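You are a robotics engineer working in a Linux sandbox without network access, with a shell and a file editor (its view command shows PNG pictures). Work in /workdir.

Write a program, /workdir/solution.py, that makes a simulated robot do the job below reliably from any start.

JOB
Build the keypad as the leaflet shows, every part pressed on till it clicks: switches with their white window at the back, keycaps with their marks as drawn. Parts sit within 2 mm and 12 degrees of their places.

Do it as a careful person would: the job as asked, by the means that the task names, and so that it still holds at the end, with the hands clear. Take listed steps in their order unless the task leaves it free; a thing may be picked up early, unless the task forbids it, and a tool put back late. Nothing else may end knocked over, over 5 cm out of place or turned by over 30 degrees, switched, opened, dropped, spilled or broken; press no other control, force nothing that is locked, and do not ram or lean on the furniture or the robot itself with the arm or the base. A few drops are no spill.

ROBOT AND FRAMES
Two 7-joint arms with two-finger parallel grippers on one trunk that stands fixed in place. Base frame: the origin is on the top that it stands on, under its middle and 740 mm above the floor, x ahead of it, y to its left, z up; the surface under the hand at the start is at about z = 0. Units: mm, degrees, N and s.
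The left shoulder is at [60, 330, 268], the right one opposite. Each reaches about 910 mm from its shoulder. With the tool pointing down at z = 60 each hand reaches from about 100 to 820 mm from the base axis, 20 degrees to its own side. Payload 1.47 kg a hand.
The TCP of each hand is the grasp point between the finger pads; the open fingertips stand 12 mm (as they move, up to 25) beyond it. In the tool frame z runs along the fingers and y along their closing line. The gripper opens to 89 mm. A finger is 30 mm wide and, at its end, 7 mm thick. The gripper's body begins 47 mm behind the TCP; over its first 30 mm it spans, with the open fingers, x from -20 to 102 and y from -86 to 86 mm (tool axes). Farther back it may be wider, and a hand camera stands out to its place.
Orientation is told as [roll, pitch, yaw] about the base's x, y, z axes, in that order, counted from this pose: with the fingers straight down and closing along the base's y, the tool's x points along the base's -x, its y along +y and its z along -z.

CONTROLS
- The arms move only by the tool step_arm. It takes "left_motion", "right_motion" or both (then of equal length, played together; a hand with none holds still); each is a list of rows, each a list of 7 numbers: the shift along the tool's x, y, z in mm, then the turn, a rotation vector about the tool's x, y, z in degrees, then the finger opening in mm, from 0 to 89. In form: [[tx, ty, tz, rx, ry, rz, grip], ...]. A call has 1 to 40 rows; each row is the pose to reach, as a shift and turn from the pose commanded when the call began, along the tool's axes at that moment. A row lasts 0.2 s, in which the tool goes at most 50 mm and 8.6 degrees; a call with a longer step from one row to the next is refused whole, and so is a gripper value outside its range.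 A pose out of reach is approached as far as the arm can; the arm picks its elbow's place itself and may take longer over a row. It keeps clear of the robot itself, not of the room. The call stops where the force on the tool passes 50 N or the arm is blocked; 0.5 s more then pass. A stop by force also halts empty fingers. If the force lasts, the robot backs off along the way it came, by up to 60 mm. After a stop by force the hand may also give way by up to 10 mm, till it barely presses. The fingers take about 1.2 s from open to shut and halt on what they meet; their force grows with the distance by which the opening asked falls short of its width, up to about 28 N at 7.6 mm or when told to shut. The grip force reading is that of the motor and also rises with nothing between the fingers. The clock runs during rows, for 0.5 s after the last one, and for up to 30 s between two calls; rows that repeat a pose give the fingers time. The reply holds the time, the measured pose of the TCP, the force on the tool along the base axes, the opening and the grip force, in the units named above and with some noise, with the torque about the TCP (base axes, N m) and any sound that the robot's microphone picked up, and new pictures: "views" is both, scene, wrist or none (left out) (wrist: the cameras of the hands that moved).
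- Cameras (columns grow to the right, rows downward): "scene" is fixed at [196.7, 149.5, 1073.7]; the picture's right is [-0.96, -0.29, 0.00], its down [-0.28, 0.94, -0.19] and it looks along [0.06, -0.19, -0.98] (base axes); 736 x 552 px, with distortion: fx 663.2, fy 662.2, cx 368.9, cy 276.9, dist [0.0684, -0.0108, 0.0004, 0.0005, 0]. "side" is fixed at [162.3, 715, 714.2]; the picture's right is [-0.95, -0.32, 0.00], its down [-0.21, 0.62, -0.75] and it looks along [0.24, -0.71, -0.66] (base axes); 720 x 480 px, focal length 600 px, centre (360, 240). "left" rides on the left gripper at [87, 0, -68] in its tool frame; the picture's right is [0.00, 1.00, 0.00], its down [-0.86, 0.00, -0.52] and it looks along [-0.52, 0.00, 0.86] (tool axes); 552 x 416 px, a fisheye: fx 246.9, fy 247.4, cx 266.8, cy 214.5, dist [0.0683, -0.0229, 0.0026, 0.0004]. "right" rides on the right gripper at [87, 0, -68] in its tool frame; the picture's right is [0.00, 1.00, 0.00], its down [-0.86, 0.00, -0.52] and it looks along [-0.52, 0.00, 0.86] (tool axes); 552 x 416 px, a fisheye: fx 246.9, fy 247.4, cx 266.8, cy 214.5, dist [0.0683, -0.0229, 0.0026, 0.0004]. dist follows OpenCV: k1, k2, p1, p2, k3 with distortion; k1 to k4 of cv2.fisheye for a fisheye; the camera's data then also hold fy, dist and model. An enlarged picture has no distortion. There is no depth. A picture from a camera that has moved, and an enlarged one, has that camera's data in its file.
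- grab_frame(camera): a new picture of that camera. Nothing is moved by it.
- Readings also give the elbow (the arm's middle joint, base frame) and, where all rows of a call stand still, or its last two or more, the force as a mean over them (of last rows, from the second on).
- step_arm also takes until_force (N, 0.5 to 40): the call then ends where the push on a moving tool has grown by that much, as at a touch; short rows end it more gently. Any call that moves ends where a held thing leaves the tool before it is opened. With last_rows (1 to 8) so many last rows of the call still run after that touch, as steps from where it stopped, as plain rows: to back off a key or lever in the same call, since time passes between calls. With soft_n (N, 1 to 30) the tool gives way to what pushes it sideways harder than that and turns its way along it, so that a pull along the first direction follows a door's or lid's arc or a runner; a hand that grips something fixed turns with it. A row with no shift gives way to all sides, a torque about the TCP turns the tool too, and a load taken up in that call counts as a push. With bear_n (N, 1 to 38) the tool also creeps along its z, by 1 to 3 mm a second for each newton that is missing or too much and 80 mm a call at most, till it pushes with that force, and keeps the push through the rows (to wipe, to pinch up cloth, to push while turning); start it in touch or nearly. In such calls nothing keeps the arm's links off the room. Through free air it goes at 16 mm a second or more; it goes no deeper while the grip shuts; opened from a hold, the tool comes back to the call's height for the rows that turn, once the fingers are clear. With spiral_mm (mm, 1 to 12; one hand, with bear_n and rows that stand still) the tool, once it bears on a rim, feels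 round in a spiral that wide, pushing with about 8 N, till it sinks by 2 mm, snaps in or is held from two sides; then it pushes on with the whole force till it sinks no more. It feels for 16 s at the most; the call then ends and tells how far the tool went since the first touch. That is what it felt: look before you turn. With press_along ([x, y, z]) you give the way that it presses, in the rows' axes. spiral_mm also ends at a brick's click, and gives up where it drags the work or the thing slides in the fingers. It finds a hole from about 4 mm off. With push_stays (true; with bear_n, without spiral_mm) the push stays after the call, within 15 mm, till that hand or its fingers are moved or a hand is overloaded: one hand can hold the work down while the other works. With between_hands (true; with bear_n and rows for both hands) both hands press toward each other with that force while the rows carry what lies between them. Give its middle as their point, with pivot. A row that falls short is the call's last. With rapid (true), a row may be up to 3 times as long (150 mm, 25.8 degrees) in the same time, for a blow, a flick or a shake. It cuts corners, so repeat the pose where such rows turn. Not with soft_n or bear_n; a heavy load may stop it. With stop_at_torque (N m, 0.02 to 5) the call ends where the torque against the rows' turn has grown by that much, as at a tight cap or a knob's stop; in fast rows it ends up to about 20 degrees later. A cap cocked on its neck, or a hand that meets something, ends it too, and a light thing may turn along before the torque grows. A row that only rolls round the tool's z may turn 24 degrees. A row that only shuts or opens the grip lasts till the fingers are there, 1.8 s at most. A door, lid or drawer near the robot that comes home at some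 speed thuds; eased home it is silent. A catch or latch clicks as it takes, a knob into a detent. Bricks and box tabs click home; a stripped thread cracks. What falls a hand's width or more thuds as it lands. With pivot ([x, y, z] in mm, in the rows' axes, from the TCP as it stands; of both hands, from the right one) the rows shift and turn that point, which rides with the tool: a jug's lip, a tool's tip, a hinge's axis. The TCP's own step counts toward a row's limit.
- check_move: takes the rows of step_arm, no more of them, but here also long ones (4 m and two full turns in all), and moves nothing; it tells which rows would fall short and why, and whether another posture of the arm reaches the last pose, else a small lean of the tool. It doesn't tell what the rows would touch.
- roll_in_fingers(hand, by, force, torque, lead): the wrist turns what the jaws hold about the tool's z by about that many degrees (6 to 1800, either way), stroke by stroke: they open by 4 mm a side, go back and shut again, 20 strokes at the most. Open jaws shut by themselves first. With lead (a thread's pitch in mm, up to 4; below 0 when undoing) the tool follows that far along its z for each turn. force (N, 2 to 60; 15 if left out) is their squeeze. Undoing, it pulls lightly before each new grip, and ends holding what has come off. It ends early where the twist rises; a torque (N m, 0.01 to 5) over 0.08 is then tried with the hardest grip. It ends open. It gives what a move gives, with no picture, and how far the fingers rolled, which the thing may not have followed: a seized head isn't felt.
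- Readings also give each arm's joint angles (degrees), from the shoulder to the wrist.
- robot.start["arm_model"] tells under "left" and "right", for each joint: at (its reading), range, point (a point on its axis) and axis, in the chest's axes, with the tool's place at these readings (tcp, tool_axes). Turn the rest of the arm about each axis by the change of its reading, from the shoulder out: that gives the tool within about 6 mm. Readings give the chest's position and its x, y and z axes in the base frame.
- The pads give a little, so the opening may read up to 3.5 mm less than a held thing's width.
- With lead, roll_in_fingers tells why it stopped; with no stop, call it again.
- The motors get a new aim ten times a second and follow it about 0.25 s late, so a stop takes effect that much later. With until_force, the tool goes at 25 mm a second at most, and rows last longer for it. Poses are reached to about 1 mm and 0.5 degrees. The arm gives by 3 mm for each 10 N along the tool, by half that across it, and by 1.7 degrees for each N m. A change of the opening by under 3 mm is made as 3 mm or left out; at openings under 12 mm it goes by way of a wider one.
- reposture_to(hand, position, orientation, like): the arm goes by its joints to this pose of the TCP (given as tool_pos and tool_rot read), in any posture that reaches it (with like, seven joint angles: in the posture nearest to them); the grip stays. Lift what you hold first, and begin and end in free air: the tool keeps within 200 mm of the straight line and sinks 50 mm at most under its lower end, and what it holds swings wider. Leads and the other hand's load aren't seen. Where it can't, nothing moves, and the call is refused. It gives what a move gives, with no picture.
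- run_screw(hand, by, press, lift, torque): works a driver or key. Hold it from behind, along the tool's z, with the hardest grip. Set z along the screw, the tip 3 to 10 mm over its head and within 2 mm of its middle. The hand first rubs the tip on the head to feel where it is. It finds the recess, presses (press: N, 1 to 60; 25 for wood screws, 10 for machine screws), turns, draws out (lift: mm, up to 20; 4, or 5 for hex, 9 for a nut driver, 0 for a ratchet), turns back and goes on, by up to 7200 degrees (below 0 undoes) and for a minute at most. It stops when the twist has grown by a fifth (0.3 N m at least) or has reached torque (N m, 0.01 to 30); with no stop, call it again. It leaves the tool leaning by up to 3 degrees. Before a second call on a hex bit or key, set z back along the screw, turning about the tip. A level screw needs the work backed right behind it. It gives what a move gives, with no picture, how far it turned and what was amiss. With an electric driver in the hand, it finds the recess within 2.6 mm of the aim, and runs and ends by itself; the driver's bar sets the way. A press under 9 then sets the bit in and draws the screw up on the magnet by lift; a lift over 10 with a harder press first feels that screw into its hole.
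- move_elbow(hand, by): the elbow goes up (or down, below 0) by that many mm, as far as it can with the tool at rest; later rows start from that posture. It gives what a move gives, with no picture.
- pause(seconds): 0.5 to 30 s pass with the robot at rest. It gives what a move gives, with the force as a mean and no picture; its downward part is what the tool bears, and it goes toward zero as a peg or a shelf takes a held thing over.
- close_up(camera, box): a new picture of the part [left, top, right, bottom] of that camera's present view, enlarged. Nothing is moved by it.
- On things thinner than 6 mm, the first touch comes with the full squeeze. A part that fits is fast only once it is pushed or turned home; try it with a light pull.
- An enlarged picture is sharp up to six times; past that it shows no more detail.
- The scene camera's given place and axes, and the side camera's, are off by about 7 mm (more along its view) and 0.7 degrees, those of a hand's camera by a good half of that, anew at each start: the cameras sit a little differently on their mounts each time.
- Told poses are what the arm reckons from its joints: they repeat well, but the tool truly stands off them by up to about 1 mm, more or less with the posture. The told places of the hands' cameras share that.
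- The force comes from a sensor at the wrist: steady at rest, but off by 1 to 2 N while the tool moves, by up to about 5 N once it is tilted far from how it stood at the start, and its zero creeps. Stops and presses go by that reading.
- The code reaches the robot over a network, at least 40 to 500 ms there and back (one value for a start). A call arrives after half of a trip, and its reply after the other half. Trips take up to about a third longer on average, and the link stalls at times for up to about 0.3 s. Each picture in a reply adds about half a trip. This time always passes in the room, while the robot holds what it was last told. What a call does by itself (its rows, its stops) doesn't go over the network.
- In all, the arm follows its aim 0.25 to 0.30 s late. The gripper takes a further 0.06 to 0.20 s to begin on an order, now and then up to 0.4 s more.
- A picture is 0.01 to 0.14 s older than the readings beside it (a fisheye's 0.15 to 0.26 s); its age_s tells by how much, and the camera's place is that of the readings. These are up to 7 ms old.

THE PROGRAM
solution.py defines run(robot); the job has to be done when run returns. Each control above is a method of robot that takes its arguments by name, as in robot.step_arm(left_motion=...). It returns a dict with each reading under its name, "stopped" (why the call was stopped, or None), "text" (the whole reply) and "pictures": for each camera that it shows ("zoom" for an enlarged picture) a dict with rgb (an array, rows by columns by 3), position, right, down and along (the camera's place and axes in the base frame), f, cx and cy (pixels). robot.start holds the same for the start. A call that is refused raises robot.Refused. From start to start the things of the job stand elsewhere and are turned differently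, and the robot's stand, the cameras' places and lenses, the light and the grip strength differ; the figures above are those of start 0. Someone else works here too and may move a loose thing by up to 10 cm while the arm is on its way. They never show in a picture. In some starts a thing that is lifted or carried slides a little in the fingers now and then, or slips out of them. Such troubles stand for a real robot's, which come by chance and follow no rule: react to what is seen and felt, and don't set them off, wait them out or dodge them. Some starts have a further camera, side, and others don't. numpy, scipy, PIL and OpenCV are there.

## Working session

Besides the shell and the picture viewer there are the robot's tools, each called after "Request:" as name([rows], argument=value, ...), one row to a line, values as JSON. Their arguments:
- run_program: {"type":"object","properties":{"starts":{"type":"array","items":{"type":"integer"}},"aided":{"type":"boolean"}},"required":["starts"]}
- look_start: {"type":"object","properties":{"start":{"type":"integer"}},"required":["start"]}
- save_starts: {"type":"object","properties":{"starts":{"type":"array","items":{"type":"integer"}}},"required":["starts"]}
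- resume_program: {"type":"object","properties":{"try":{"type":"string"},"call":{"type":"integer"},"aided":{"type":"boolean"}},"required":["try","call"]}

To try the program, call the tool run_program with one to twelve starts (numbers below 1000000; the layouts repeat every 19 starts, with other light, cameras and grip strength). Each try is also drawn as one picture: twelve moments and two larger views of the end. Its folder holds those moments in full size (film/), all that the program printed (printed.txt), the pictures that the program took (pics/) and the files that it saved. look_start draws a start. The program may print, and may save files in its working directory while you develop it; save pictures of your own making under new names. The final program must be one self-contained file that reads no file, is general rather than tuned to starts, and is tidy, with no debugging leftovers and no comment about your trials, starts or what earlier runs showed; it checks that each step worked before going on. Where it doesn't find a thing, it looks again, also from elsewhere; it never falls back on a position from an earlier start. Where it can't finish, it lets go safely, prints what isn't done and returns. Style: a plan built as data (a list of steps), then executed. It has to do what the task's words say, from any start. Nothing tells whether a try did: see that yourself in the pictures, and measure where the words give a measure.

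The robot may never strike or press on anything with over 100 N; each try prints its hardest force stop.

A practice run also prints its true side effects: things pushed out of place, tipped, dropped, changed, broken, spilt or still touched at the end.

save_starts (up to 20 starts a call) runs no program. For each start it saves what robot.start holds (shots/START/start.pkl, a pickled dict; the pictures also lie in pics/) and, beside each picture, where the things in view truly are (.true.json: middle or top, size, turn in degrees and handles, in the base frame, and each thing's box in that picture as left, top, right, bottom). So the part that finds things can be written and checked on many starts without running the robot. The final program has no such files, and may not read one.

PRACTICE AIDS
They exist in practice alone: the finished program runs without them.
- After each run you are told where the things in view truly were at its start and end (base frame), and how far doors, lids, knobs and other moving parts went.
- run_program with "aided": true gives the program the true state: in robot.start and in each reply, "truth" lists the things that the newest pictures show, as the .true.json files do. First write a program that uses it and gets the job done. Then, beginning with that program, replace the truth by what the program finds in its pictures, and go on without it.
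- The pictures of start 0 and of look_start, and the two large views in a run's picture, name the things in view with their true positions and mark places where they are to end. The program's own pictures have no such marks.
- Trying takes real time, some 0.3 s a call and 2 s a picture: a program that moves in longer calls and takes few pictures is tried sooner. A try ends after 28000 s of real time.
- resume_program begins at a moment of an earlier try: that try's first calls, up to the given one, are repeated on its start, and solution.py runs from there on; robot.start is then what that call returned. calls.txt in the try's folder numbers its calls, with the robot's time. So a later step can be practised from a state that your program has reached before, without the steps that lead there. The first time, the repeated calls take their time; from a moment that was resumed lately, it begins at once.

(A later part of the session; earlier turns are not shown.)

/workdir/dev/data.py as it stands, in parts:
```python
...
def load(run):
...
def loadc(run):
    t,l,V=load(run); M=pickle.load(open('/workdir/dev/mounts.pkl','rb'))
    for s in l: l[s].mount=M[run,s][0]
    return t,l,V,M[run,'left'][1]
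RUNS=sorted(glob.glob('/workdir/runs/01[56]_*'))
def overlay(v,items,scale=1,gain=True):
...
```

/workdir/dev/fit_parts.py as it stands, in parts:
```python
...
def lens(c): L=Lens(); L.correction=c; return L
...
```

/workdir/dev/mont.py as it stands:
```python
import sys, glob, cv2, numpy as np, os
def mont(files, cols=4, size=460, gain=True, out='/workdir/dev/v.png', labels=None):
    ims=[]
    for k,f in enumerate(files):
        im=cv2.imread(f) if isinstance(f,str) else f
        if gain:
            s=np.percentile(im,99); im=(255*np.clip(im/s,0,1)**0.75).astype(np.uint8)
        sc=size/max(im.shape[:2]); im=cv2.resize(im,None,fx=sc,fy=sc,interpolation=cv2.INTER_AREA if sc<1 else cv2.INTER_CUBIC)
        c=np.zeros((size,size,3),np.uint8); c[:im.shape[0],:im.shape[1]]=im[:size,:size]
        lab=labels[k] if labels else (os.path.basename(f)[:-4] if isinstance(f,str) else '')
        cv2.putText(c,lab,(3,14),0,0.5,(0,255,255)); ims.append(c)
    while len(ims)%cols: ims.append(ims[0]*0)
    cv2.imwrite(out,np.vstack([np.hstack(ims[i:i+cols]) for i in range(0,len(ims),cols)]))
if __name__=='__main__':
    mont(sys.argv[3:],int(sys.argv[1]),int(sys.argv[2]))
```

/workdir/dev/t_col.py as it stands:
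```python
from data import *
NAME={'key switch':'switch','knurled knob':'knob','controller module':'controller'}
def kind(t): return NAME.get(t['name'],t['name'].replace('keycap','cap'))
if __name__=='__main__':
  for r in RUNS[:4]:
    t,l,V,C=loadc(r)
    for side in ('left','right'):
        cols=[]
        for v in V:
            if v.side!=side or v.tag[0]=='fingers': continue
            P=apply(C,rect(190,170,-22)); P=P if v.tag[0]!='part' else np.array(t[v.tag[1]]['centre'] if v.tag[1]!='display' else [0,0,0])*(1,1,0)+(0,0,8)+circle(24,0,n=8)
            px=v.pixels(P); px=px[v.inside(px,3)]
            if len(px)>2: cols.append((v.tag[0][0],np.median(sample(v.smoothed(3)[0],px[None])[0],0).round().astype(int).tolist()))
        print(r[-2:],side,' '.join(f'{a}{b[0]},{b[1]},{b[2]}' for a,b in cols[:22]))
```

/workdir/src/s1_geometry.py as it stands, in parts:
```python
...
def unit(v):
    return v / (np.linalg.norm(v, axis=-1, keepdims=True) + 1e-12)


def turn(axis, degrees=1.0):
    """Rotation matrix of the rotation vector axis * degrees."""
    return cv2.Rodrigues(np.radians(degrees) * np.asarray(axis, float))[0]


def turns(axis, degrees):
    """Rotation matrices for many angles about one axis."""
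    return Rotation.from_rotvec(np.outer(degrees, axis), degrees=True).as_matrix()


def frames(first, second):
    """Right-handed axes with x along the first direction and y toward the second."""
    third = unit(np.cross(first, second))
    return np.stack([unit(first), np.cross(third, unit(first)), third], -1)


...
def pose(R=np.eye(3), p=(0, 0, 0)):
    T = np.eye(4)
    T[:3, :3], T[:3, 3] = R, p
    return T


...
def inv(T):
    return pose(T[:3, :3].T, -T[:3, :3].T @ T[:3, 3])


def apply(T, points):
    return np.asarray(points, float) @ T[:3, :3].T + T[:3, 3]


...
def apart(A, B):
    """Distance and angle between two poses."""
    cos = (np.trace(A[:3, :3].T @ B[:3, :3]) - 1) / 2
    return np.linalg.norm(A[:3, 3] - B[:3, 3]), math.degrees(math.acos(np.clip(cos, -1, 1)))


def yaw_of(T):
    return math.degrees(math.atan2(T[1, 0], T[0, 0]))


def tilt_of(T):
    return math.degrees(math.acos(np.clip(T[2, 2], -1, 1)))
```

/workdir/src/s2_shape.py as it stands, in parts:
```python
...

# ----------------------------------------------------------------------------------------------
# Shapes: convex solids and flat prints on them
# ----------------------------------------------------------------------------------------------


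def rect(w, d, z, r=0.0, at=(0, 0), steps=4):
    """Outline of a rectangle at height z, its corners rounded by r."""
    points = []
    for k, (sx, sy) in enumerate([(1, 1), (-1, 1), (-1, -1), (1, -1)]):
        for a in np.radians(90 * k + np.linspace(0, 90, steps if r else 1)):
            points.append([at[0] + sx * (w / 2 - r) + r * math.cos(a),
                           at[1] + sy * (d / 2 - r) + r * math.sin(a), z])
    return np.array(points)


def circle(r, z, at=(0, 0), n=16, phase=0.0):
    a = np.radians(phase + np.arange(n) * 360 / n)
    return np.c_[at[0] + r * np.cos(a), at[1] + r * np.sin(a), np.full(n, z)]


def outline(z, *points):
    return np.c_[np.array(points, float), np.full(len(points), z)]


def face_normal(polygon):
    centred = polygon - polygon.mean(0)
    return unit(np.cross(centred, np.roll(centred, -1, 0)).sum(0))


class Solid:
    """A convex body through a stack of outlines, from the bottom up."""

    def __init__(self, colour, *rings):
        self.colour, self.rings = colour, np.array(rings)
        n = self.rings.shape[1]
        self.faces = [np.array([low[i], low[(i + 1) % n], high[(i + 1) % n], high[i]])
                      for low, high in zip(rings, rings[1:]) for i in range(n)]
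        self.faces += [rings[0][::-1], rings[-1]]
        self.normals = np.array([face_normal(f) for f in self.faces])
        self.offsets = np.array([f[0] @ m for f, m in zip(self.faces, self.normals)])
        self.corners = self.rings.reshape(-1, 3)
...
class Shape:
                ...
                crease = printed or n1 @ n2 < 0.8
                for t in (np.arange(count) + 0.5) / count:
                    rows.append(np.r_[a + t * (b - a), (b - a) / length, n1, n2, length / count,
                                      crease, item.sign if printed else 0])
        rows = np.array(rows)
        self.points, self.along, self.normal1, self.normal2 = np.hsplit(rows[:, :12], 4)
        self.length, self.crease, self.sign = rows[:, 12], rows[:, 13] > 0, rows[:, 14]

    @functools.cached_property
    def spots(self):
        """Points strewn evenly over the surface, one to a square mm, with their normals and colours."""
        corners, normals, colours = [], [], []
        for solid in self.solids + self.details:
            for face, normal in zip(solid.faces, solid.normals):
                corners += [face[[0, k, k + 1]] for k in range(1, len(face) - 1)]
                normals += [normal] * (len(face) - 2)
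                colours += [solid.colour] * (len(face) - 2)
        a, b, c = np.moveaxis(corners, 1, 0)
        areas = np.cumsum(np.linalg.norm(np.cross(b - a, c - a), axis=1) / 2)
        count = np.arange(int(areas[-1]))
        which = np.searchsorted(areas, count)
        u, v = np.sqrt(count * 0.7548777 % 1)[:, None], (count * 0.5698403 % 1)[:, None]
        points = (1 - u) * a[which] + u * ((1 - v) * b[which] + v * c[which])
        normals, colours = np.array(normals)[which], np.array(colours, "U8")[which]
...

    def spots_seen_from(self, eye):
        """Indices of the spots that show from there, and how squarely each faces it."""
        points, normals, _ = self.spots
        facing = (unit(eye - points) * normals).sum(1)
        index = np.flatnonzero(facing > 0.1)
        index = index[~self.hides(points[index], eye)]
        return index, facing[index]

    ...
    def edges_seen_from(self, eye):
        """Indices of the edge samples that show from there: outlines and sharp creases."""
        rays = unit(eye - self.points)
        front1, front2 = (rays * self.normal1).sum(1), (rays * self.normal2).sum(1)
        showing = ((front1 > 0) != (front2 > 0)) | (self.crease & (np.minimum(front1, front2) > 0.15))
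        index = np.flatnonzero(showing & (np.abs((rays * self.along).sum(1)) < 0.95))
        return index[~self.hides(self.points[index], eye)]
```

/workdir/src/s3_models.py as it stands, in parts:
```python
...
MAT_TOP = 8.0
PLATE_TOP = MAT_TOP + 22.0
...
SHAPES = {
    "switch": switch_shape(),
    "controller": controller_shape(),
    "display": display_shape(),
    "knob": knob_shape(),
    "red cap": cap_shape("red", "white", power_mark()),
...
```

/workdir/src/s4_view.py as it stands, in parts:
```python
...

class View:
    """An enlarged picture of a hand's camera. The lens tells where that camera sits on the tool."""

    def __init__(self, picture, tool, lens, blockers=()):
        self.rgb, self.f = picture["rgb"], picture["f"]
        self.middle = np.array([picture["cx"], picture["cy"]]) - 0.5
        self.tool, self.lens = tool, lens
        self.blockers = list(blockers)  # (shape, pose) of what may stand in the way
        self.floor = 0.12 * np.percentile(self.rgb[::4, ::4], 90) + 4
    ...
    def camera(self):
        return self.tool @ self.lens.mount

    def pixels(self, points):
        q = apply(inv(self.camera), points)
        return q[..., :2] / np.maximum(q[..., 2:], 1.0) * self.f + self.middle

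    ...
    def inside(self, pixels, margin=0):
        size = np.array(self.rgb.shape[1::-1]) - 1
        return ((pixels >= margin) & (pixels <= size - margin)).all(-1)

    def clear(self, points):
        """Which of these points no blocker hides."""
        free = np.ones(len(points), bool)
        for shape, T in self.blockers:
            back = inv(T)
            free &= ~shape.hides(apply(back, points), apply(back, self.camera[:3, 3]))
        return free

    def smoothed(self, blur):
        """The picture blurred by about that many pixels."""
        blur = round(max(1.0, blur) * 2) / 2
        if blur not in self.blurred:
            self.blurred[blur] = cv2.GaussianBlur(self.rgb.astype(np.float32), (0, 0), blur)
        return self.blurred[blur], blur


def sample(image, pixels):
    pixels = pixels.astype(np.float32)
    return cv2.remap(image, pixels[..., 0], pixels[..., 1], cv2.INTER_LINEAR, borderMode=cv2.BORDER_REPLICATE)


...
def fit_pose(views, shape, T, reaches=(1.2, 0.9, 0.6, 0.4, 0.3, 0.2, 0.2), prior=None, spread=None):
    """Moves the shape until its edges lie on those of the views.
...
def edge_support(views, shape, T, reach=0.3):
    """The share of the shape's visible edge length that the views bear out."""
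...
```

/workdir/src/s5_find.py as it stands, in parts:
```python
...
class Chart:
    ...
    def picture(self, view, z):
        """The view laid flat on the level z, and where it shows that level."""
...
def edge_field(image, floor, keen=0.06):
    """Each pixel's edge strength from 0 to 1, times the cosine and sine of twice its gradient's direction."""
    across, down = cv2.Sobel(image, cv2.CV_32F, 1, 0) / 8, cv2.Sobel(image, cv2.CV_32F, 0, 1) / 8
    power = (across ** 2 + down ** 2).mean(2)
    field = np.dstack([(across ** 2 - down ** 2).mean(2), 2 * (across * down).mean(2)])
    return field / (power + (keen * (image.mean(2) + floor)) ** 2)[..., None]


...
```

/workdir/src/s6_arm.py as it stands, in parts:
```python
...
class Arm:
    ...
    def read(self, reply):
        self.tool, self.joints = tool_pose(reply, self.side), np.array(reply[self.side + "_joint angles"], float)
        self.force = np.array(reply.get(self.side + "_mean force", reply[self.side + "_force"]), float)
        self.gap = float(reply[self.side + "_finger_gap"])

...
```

View /workdir/dev/v.png

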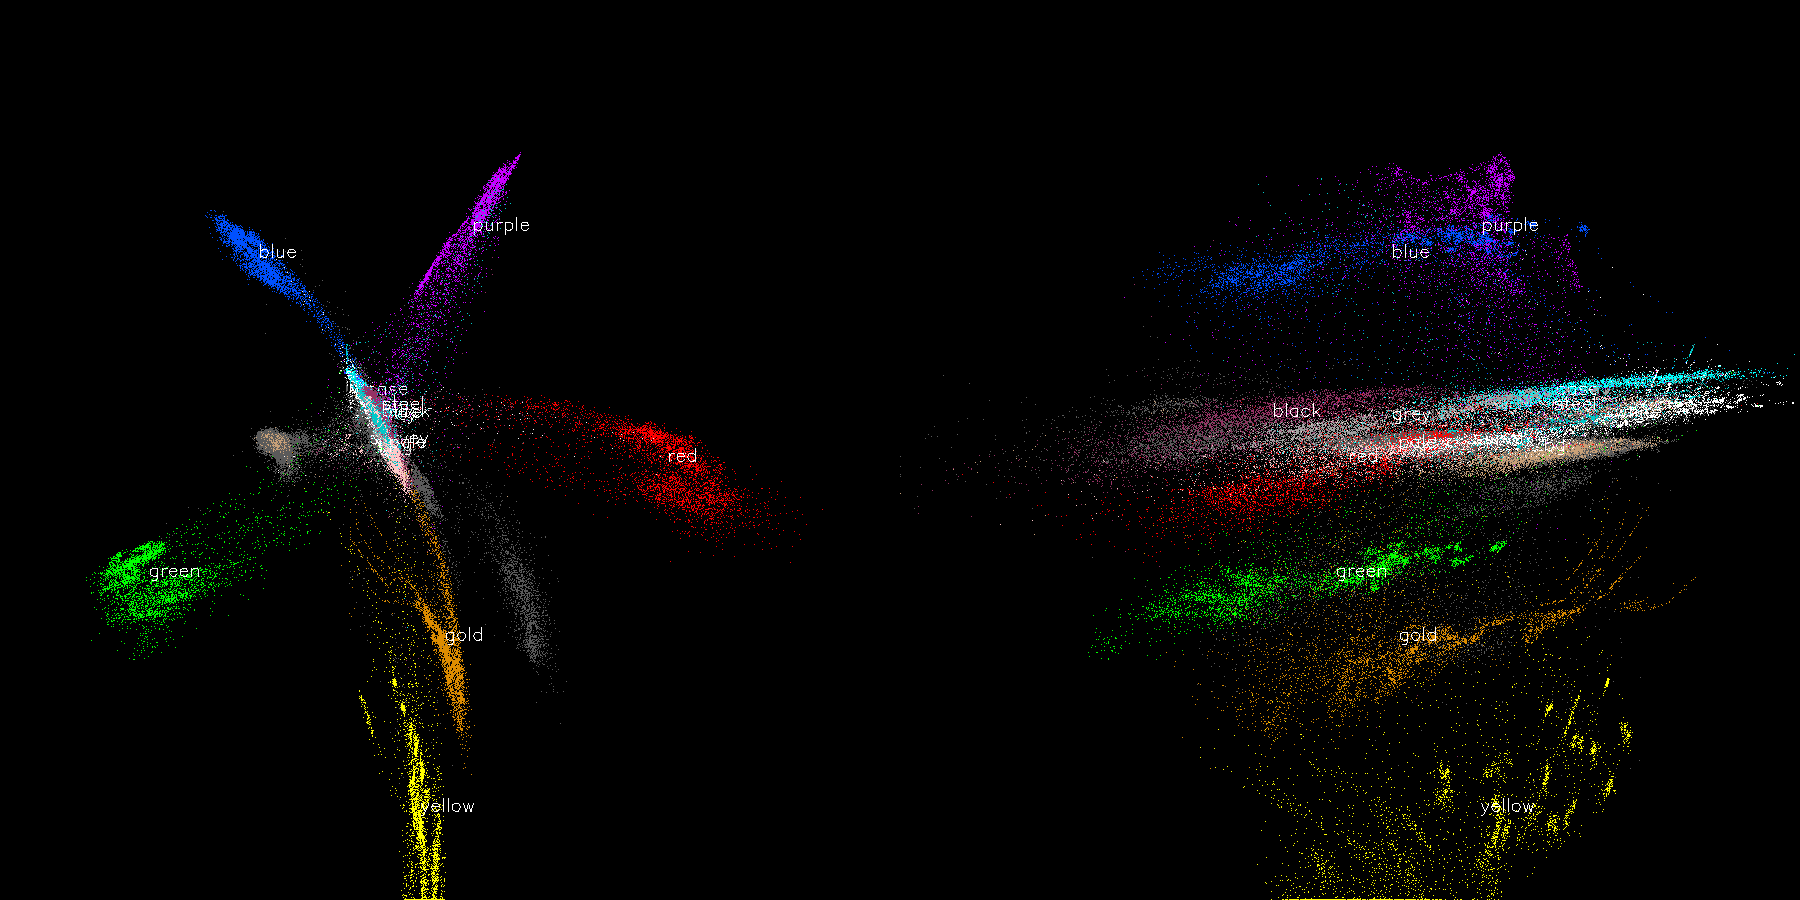

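```bash
cd /workdir/dev && cat > t_learn.py <<'EOF'
from data import *
from t_col import kind
G,_=pickle.load(open('lab.pkl','rb')); SAM={}
def feat(c):
    c=c+0.07; return np.stack([np.log(c[...,0]/c[...,1]),np.log(c[...,2]/c[...,1]),np.log(c.mean(-1))],-1)
def add(c,x): SAM.setdefault(c,[]).append(x)
def lit(v,ref):
    im=v.smoothed(1.5)[0]/ref; f=feat(im[::6,::6]).reshape(-1,3)
    m=np.hypot(f[:,0],f[:,1])<0.06; tb=np.hypot(f[:,0]+0.39,f[:,1]-0.02)<0.1
    if m.sum()>500 and tb.sum()>500: add('d',np.array([[np.median(f[tb,2])-np.median(f[m,2])]*3]))
    lv=np.r_[f[m,2],f[tb,2]+0.4]; return im/np.exp(np.median(lv)) if len(lv)>100 else im
for r in RUNS:
    t,l,V,C=loadc(r); ref=G[r,'ref']
    for k,x in enumerate(t):
        if (r,k) not in G: continue
        T,s=G[r,k]; sh=SHAPES[kind(x)]
        for v in [v for v in V if v.tag==('part',k)]:
            im=lit(v,ref[v.side]); i,fc=sh.spots_seen_from(apply(inv(T),v.camera[:3,3])); i=i[np.random.rand(len(i))<fc*(fc>.3)]
            col=feat(sample(im,v.pixels(apply(T,sh.spots[0][i]))[None])[0])
            for c in set(sh.spots[2][i]): add(c,col[sh.spots[2][i]==c]); add(kind(x)+':'+c,col[sh.spots[2][i]==c])
            f=feat(im[::12,::12]).reshape(-1,3); add('mat',f[(np.hypot(f[:,0],f[:,1])<0.085)&(f[:,2]>-.6)]); add('table',f[np.hypot(f[:,0]+0.39,f[:,1]-0.02)<0.16])
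            add('holder',f[(np.hypot(f[:,0]+.06,f[:,1]-0.14)<0.06)&(f[:,2]>.1)]) if kind(x)=='switch' else 0
    for v in V:
        if v.tag[0]=='survey': f=feat(lit(v,ref[v.side])[::6,::6]).reshape(-1,3); add('cloth',f[(f[:,0]>.28)&(f[:,0]<.7)&(f[:,1]<-.25)&(f[:,1]>-1)])
O=np.array([-0.10,0.27])
for c in sorted(SAM):
    f=np.vstack(SAM[c]); m=np.median(f,0); a=unit(m[:2]-O); g=np.c_[(f[:,:2]-m[:2])@a,(f[:,:2]-m[:2])@[-a[1],a[0]],f[:,2]]
    print(f'{c:20s}',len(f),m,(np.percentile(g,90,0)-np.percentile(g,10,0))/2.56)
EOF
python t_learn.py
```

```text
black                27893 [-0.03  0.12 -0.81] [0.09 0.02 0.34]
blue                 6688 [-0.44  0.66 -0.31] [0.12 0.03 0.3 ]
blue cap:blue        6688 [-0.44  0.66 -0.31] [0.12 0.03 0.3 ]
blue cap:white       817 [-0.11  0.21  0.4 ] [0.1  0.08 0.17]
cloth                35229 [ 0.44 -0.49 -0.58] [0.12 0.05 0.29]
controller:black     913 [-0.03  0.16 -0.93] [0.12 0.14 0.23]
controller:gold      116 [ 0.15 -0.42 -0.86] [0.21 0.13 0.18]
controller:purple    6128 [ 0.27  0.72 -0.27] [0.26 0.06 0.16]
controller:steel     1100 [-0.03  0.12 -0.02] [0.13 0.13 0.34]
d                    217 [-0.42 -0.42 -0.42] [0.17 0.06 0.12]
gold                 19122 [ 0.17 -0.62 -0.36] [0.16 0.03 0.33]
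green                8309 [-0.8  -0.4  -0.53] [0.11 0.09 0.29]
green cap:green      8309 [-0.8  -0.4  -0.53] [0.11 0.09 0.29]
green cap:white      392 [-0.11  0.12  0.38] [0.09 0.09 0.18]
grey                 8955 [-0.05  0.12 -0.28] [0.06 0.01 0.29]
grey cap:grey        8955 [-0.05  0.12 -0.28] [0.06 0.01 0.29]
grey cap:white       785 [-0.07  0.14  0.45] [0.06 0.02 0.14]
holder               95175 [-0.06  0.14  0.36] [0.02 0.01 0.12]
knob:gold            18995 [ 0.17 -0.62 -0.36] [0.16 0.03 0.33]
mat                  505570 [ 0.   -0.01  0.01] [0.03 0.01 0.1 ]
pale                 1318 [-0.01  0.03 -0.42] [0.09 0.01 0.36]
purple               6128 [ 0.27  0.72 -0.27] [0.26 0.06 0.16]
red                  13413 [ 0.9  -0.01 -0.5 ] [0.21 0.07 0.3 ]
red cap:red          8619 [ 0.93 -0.04 -0.49] [0.16 0.08 0.28]
red cap:white        900 [0.01 0.14 0.35] [0.16 0.14 0.23]
steel                1100 [-0.03  0.12 -0.02] [0.13 0.13 0.34]
switch:black         25625 [-0.03  0.12 -0.8 ] [0.09 0.02 0.34]
switch:gold          11 [ 0.11 -0.31 -0.71] [0.17 0.09 0.25]
switch:pale          1318 [-0.01  0.03 -0.42] [0.09 0.01 0.36]
switch:red           4794 [ 0.84  0.03 -0.53] [0.25 0.06 0.33]
switch:white         2563 [-0.07  0.15  0.41] [0.05 0.02 0.23]
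table                76270 [-0.37  0.02 -0.41] [0.02 0.02 0.13]
white                14459 [-0.06  0.12  0.32] [0.08 0.02 0.3 ]
white cap:black      829 [-0.05  0.13 -0.74] [0.04 0.01 0.38]
white cap:white      9002 [-0.05  0.09  0.25] [0.07 0.02 0.29]
yellow               5341 [ 0.1  -1.17 -0.08] [0.24 0.03 0.28]
yellow cap:black     526 [-0.02  0.04 -0.72] [0.32 0.06 0.25]
yellow cap:yellow    5341 [ 0.1  -1.17 -0.08] [0.24 0.03 0.28]
```

```bash
cd /workdir && python - <<'EOF'
s=open('/workdir/src/s4_view.py').read()
s=s.replace('''class View:''','''# Each colour as seen against the mat: the logs of red/green, blue/green and brightness, and its
# spread in saturation, hue and brightness.
COLOURS = {
    "mat": (0.0, -0.01, 0.0, 0.045, 0.025, 0.18), "table": (-0.37, 0.02, -0.42, 0.05, 0.045, 0.25),
    "cloth": (0.44, -0.49, -0.55, 0.15, 0.06, 0.35), "white": (-0.06, 0.13, 0.35, 0.07, 0.04, 0.27),
    "pale": (-0.03, 0.07, 0.0, 0.09, 0.04, 0.4), "steel": (-0.07, 0.18, 0.05, 0.08, 0.04, 0.4),
    "grey": (-0.05, 0.12, -0.28, 0.07, 0.035, 0.3), "black": (-0.03, 0.12, -0.95, 0.1, 0.05, 0.35),
    "red": (0.9, -0.01, -0.5, 0.24, 0.09, 0.35), "blue": (-0.44, 0.66, -0.3, 0.15, 0.06, 0.35),
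    "green": (-0.8, -0.4, -0.53, 0.14, 0.1, 0.35), "yellow": (0.1, -1.2, -0.08, 0.27, 0.06, 0.35),
    "gold": (0.17, -0.62, -0.36, 0.18, 0.05, 0.4), "purple": (0.27, 0.72, -0.27, 0.26, 0.08, 0.3),
}
HUES = list(COLOURS)


def tones(image):
    image = image + 0.07
    return np.log(np.stack([image[..., 0] / image[..., 1], image[..., 2] / image[..., 1], image.mean(-1)], -1))


def likeness(image):
    """How like each of the colours a balanced picture's pixels are; the likeliest gets 1."""
    table = np.array(list(COLOURS.values()), np.float32)
    outward = unit(table[:, :2] - np.float32([-0.1, 0.27]))
    u, v, w = np.moveaxis(tones(image)[..., None, :] - table[:, :3], -1, 0)
    far = (((u * outward[:, 0] + v * outward[:, 1]) / table[:, 3]) ** 2
           + ((v * outward[:, 0] - u * outward[:, 1]) / table[:, 4]) ** 2 + (w / table[:, 5]) ** 2)
    likely = (1 + far / 5) ** -4 / table[:, 3:].prod(1)
    return np.sqrt(likely / likely.max(-1, keepdims=True))


class View:''')
s=s.replace('''    def smoothed(self, blur):''','''    @functools.cached_property
    def light(self):
        """The colour that the mat has, or would have, in this picture."""
        u, v, w = tones(self.smoothed(1.5)[0][::6, ::6] / self.lens.mat_colour).reshape(-1, 3).T
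        levels = np.r_[w[(np.hypot(u, v) < 0.06) & (w > -0.7)], w[np.hypot(u + 0.38, v - 0.02) < 0.1] + 0.42]
        return np.float32(self.lens.mat_colour * (math.exp(np.median(levels)) if len(levels) > 300 else 1.0))

    def smoothed(self, blur):''')
open('/workdir/src/s4_view.py','w').write(s)
s=open('/workdir/src/s5_find.py').read()
s+='''

# ----------------------------------------------------------------------------------------------
# Recognising a small part, however it lies
# ----------------------------------------------------------------------------------------------

CELL, SLACK, STAGE = 1.25, 8, 30  # mm to a pixel of the search; pixels searched and kept each way
KEY_COLOUR = {"switch": "black", "controller": "purple", "display": "blue", "knob": "gold",
              **{kind: kind.split()[0] for kind in SHAPES if kind.endswith("cap")}}


def sphere(count):
    """Directions spread evenly, the first straight up."""
    z, angle = np.linspace(1, -1, count), np.arange(count) * math.pi * (3 - math.sqrt(5))
    return np.c_[np.sqrt(1 - z ** 2) * np.cos(angle), np.sqrt(1 - z ** 2) * np.sin(angle), z]


SIDES = sphere(160)
ATTITUDES = (turns(Z, np.arange(0, 360, 15.0))[:, None]
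             @ np.swapaxes(frames(sphere(240), X + 0.01 * Y), 1, 2)[:, [1, 2, 0]]).reshape(-1, 3, 3)


def spread_over(index, weights, count):
    """So many of the indices, each as often as its weight says."""
    total = np.cumsum(weights)
    return index[np.searchsorted(total, (np.arange(count) + 0.5) / count * total[-1])]


@functools.lru_cache(maxsize=None)
def aspects(kind):
    """For each of SIDES: edge points and their directions, surface spots and their colours, and the area seen."""
    shape, rows = SHAPES[kind], []
    for side in SIDES:
        edges = shape.edges_seen_from(side * 1e4)
        edges = spread_over(edges, shape.length[edges], 48)
        spots, facing = shape.spots_seen_from(side * 1e4, 3)
        spots = spread_over(spots, facing, 40)
        rows.append((shape.points[edges] - shape.centre, shape.along[edges], shape.spots[0][spots] - shape.centre,
                     [HUES.index(colour) for colour in shape.spots[2][spots]], facing.sum()))
    return [np.array(column) for column in zip(*rows)]


class Stage:
    """What a view shows round a point, seen squarely: maps of 8 edge directions and of all colours."""

    def __init__(self, view, point):
        self.axes = frames(view.camera[:3, 3] - point, view.camera[:3, 0])
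        grid = np.moveaxis(np.mgrid[-2 * STAGE:2 * STAGE + 1, -2 * STAGE:2 * STAGE + 1], 0, -1) * CELL / 2
        pixels = view.pixels(point + grid @ self.axes[:, 1:].T)
        image = sample(view.smoothed(0.3 * np.linalg.norm(pixels[1, 0] - pixels[0, 0]) / CELL * 2)[0], pixels)
        field, twice = edge_field(image, view.floor, 0.035), np.arange(8) * math.pi / 4
        edges = np.maximum(field @ np.float32([np.cos(twice), np.sin(twice)]), 0) ** 2
        edges = cv2.GaussianBlur(cv2.dilate(edges, np.ones((3, 3))), (0, 0), 1.2)
        self.colours = likeness(image / view.light)
        self.near = np.linalg.norm(grid, axis=-1) < 18
        maps = np.dstack([edges, cv2.blur(self.colours, (3, 3))]) * view.inside(pixels)[..., None]
        self.maps = np.moveaxis(np.uint8(255 * maps[::2, ::2]), -1, 0)

    def area_of(self, colour):
        return (self.colours[self.near, HUES.index(colour)] > 0.6).sum() * (CELL / 2) ** 2

    def scores(self, kind, attitudes):
        """For each attitude, how well the part fits at each shift across the view."""
        edges, along, spots, colours, area = aspects(kind)
        own = np.swapaxes(attitudes, 1, 2) @ self.axes
        side, flat = (own[:, :, 0] @ SIDES.T).argmax(1), own[:, :, 1:]
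        tangent = along[side] @ flat
        direction = np.rint(np.arctan2(tangent[..., 1], -tangent[..., 0]) * -8 / math.pi).astype(int) % 8
        windows = np.lib.stride_tricks.sliding_window_view(self.maps, (2 * SLACK + 1,) * 2, (1, 2))
        means = []
        for points, layers in (edges[side], -direction % 8), (spots[side], 8 + colours[side]):
            at = np.clip(np.rint(points @ flat / CELL).astype(int) + STAGE - SLACK, 0, 2 * (STAGE - SLACK))
            total = np.zeros((len(attitudes), 2 * SLACK + 1, 2 * SLACK + 1), np.uint16)
            for k in range(points.shape[1]):
                total += windows[layers[:, k], at[:, k, 0], at[:, k, 1]]
            means.append(total / np.float32(255 * points.shape[1]))
        return means[0] + (means[1] - 0.3) * np.float32(area[side] / area.max())[:, None, None] ** 0.5


def rough_poses(stages, point, kind, count):
    """The best few poses of a part near that point, with their scores."""
    scores = [stage.scores(kind, ATTITUDES) for stage in stages]
    good = np.argsort(-sum(s.max((1, 2)) for s in scores))[:500]
    shifts = np.mgrid[-7:8, -7:8, -7:8].reshape(3, -1).T * 1.4
    total = 0.0
    for stage, score in zip(stages, scores):
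        at = np.rint(shifts @ stage.axes[:, 1:] / CELL).astype(int) + SLACK
        total = total + np.pad(score[good], ((0, 0), (1, 1), (1, 1)))[(slice(None), *np.clip(at + 1, 0, 2 * SLACK + 2).T)]
    found, shape = [], SHAPES[kind]
    for k in np.argsort(-total.max(1)):
        R = ATTITUDES[good[k]]
        T = pose(R, point + shifts[total[k].argmax()] - R @ shape.centre)
        if all(min(apart(T @ S, other)[1] for S in symmetries(kind)) > 22 for _, other in found):
            found.append((total[k].max() / len(stages), T))
            if len(found) == count:
                break
    return found


def symmetries(kind):
    """Turns that leave a part's body as it is, though not its marks."""
    step = {"knob": 15, "controller": 180, "display": 180}.get(kind, 90)
    return [pose(turn(Z, angle)) for angle in range(0, 360, step)]


def colour_support(views, shape, T):
    """How much of the shape's visible surface has the colour that it should have."""
    found = expected = 0.0
    for view in views:
        index, facing = shape.spots_seen_from(apply(inv(T), view.camera[:3, 3]))
        points = apply(T, shape.spots[0][index])
        facing = facing * view.inside(view.pixels(points)) * view.clear(points)
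        like = likeness(sample(view.smoothed(1.5)[0], view.pixels(points)[None])[0] / view.light)
        found += facing @ like[np.arange(len(index)), [HUES.index(colour) for colour in shape.spots[2][index]]]
        expected += facing.sum()
    return found / (expected + 5)


def merit(views, kind, T):
    return 0.7 * edge_support(views, SHAPES[kind], T) + 0.3 * colour_support(views, SHAPES[kind], T)


def right_way_round(views, kind, T):
    """Of the poses that the body allows, the one in which the marks fit best, and by how much."""
    if kind == "knob":
        flipped = T @ pose(turn(X, 180), 2 * SHAPES[kind].centre)
        choices = [T, flipped]
    else:
        choices = [T @ S for S in symmetries(kind)]
    choices = [fit_pose(views, SHAPES[kind], T, (0.5, 0.3, 0.2)) for T in choices]
    merits = np.array([merit(views, kind, T) for T in choices])
    return choices[merits.argmax()], np.diff(np.sort(merits))[-1]


def recognise(views, point, kinds=tuple(SHAPES)):
    """Which part lies at about that point, and how: its merit, kind and pose."""
    stages = [Stage(view, point) for view in views]
    kinds = [kind for kind in kinds if np.mean([stage.area_of(KEY_COLOUR[kind]) for stage in stages]) > 45]
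    rough = sorted(((score, kind, T) for kind in kinds for score, T in rough_poses(stages, point, kind, 6)),
                   key=lambda item: -item[0])
    fits = [(kind, fit_pose(views, SHAPES[kind], T, (1.5, 1.2, 0.9, 0.7, 0.5, 0.3))) for _, kind, T in rough[:9]]
    fits.sort(key=lambda fit: -merit(views, *fit))
    best = 0.0, None, None
    for kind, T in fits[:3]:
        T, _ = right_way_round(views, kind, T)
        best = max(best, (merit(views, kind, T), kind, T), key=lambda item: item[0])
    return best
'''
open('/workdir/src/s5_find.py','w').write(s)
s=open('/workdir/src/s2_shape.py').read()
s=s.replace("def spots_seen_from(self, eye):","def spots_seen_from(self, eye, every=1):").replace("index = np.flatnonzero(facing > 0.1)\n","index = np.flatnonzero(facing > 0.1)[::every]\n")
open('/workdir/src/s2_shape.py','w').write(s)
s=open('/workdir/dev/data.py').read()
s=s.replace("    return t,l,V,M[run,'left'][1]","""    C=M[run,'left'][1]
    for s in l: l[s].mat_colour=mat_colour([v for v in V if v.side==s and v.tag[0]=='case'],C)
    return t,l,V,C""")
open('/workdir/dev/data.py','w').write(s)
s=open('/workdir/src/s5_find.py').read()
s=s.replace('''

# ----------------------------------------------------------------------------------------------
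# Recognising''','''

def mat_colour(views, case):
    """The colour of the mat round the case, as a camera shows it."""
    ring, seen = apply(case, rect(185, 165, MAT_TOP - PLATE_TOP, 70, steps=12)), []
    for view in views:
        pixels = view.pixels(ring)
        seen += list(sample(view.smoothed(2)[0], pixels[None])[0][view.inside(pixels, 3) & view.clear(ring)] + 1)
    seen = np.array(seen)
    return np.median(seen / seen[:, 1:2], 0) * np.median(seen[:, 1])


# ----------------------------------------------------------------------------------------------
# Recognising''')
open('/workdir/src/s5_find.py','w').write(s)
EOF
cd dev && cat > t_rec.py <<'EOF'
from data import *
from t_col import kind
from multiprocessing import Pool
DISP = {10:(322,85),0:(470,122),1:(429,107),2:(456,91),3:(246,147),4:(463,130),5:(418,244),6:(374,126),7:(375,-156),8:(406,103),9:(507,-115),11:(427,-11),12:(482,72),13:(389,92),14:(469,214),15:(466,110),16:(466,62),17:(504,81),18:(324,220)}
def job(r):
    cv2.setNumThreads(1); t,l,V,C=loadc(r); rng=np.random.default_rng(1); out=[]; n=int(r.split('start')[-1])
    for k,x in list(enumerate(t))+[('display',dict(name='display',centre=[*DISP[n%19],14],tilt=30,yaw=0))]:
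        S=[v for v in V if v.tag==('part',k)]; S=[v for v in S if v.side==S[-1].side]
        if not S: continue
        P=np.array(x['centre'],float)+rng.uniform(-4,4,3)*(k!='display'); t0=time.time(); m,kd,T=recognise(S,P); t0=time.time()-t0
        if kd is None: print(n,k,kind(x),'NONE'); continue
        c=apply(T,SHAPES[kd].centre); dy=(yaw_of(T)-x['yaw']+180)%360-180; mg=right_way_round(S,kd,T)[1]
        bad=kd!=kind(x) or np.linalg.norm(c-x['centre'])>2.5 or abs(tilt_of(T)-x['tilt'])>4 or (abs(dy)>4 and kd!='knob')
        out.append((n,k,kd,m,mg,T,bad,t0))
        if bad or x['tilt']>3 or m<.62 or mg<.02: print(n,k,kind(x),'->',kd,'BAD' if bad else '',f'm {m:.2f} mg {mg:.3f} e {edge_support(S,SHAPES[kd],T):.2f}',c-x['centre'],'tilt',x['tilt'],round(tilt_of(T)),'dyaw',round(dy),round(t0,1),flush=True)
    return out
if __name__=='__main__':
    R=[r for r in RUNS if len(sys.argv)<2 or r.split('start')[-1] in sys.argv[1:]]
    with Pool(2) as p: O=sum(p.map(job,R,1),[])
    pickle.dump(O,open('rec.pkl','wb'))
    for kd in SHAPES:
        o=[x for x in O if x[2]==kd]
        if o: print(kd,len(o),'merit',np.percentile([x[3] for x in o],[0,50,100]),'margin',np.percentile([x[4] for x in o],[0,50])*100,'t',np.median([x[7] for x in o]).round(1))
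EOF
export OMP_NUM_THREADS=1 OPENBLAS_NUM_THREADS=1; time python t_rec.py 57 58
```

```text
58 1 switch -> switch BAD m 0.70 mg 0.032 e 0.67 [-0.54 -0.22 -0.25] tilt 99 100 dyaw 6 2.2
57 1 switch -> switch  m 0.59 mg 0.033 e 0.56 [ 0.37  0.4  -0.77] tilt 99 96 dyaw 1 2.1
57 6 switch -> switch  m 0.75 mg 0.039 e 0.73 [-0.97  1.04 -0.68] tilt 82 81 dyaw 1 1.7
57 8 white cap -> white cap  m 0.62 mg 0.070 e 0.62 [ 0.92  0.98 -0.09] tilt 0 1 dyaw 0 1.2
58 9 blue cap -> blue cap  m 0.86 mg 0.001 e 0.82 [0.18 0.4  0.16] tilt 0 1 dyaw 0 1.7
57 9 blue cap -> blue cap  m 0.84 mg 0.002 e 0.79 [1.09 0.71 0.3 ] tilt 0 1 dyaw 0 1.7
58 13 knob -> knob BAD m 0.82 mg 0.032 e 0.75 [-0.01  0.21 -1.26] tilt 0 179 dyaw 105 0.9
57 13 knob -> knob BAD m 0.79 mg 0.016 e 0.73 [ 1.13  0.88 -1.05] tilt 0 179 dyaw 70 1.8
57 14 knob -> knob BAD m 0.77 mg 0.038 e 0.71 [ 1.19  0.87 -1.45] tilt 0 179 dyaw 44 1.3
58 14 knob -> knob  m 0.79 mg 0.099 e 0.75 [ 0.48  0.37 -0.74] tilt 87 86 dyaw -166 1.6
58 15 controller -> controller BAD m 0.66 mg 0.120 e 0.60 [-1.39  0.93 -0.1 ] tilt 0 4 dyaw 3 2.9
57 display display -> display BAD m 0.78 mg 0.338 e 0.72 [ 2.41 -9.58 -1.17] tilt 30 4 dyaw -70 1.6
58 display display -> display BAD m 0.58 mg 0.146 e 0.48 [ 4.44 10.54 -2.49] tilt 30 31 dyaw 77 1.7
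switch 12 merit [0.59 0.76 0.81] margin [3.22 6.22] t 1.6
controller 2 merit [0.66 0.67 0.68] margin [12.04 14.42] t 2.6
display 2 merit [0.58 0.68 0.78] margin [14.62 24.21] t 1.6
knob 4 merit [0.77 0.79 0.82] margin [1.56 3.48] t 1.5
red cap 2 merit [0.78 0.83 0.88] margin [7.78 9.62] t 0.8
white cap 2 merit [0.62 0.67 0.72] margin [6.97 8.57] t 1.2
blue cap 2 merit [0.84 0.85 0.86] margin [0.06 0.15] t 1.7
yellow cap 1 merit [0.86 0.86 0.86] margin [9.12 9.12] t 1.4
grey cap 2 merit [0.77 0.79 0.8 ] margin [6.75 7.75] t 1.2
green cap 2 merit [0.83 0.86 0.89] margin [10.9  11.87] t 0.8
real	0m26.337s
user	0m49.004s
sys	0m1.723s
```

```bash
cd /workdir/dev && cat > t1.py <<'EOF'
from data import *
O=pickle.load(open('rec.pkl','rb')); ims=[]
for n,k,nv in ((58,14,3),(58,13,2),(57,14,1),(58,15,3),(58,'display',3)):
    t,l,V,C=loadc([r for r in RUNS if r.endswith(str(n))][0]); o=[x for x in O if x[:2]==(n,k)][0]
    for v in [v for v in V if v.tag==('part',k)][:nv]:
        c=v.pixels(apply(o[5],SHAPES[o[2]].centre)).astype(int); h=130 if o[2]=='knob' else 180
        im=overlay(v,[(SHAPES[o[2]],o[5])] if o[2]!='knob' or k==13 else [],2); im=np.pad(im,((400,400),(400,400),(0,0))); c=c*2+400; ims.append(im[c[1]-2*h:c[1]+2*h,c[0]-2*h:c[0]+2*h])
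mont(ims,4,450,False)
EOF
python t1.py
```

```text
(no output)
```

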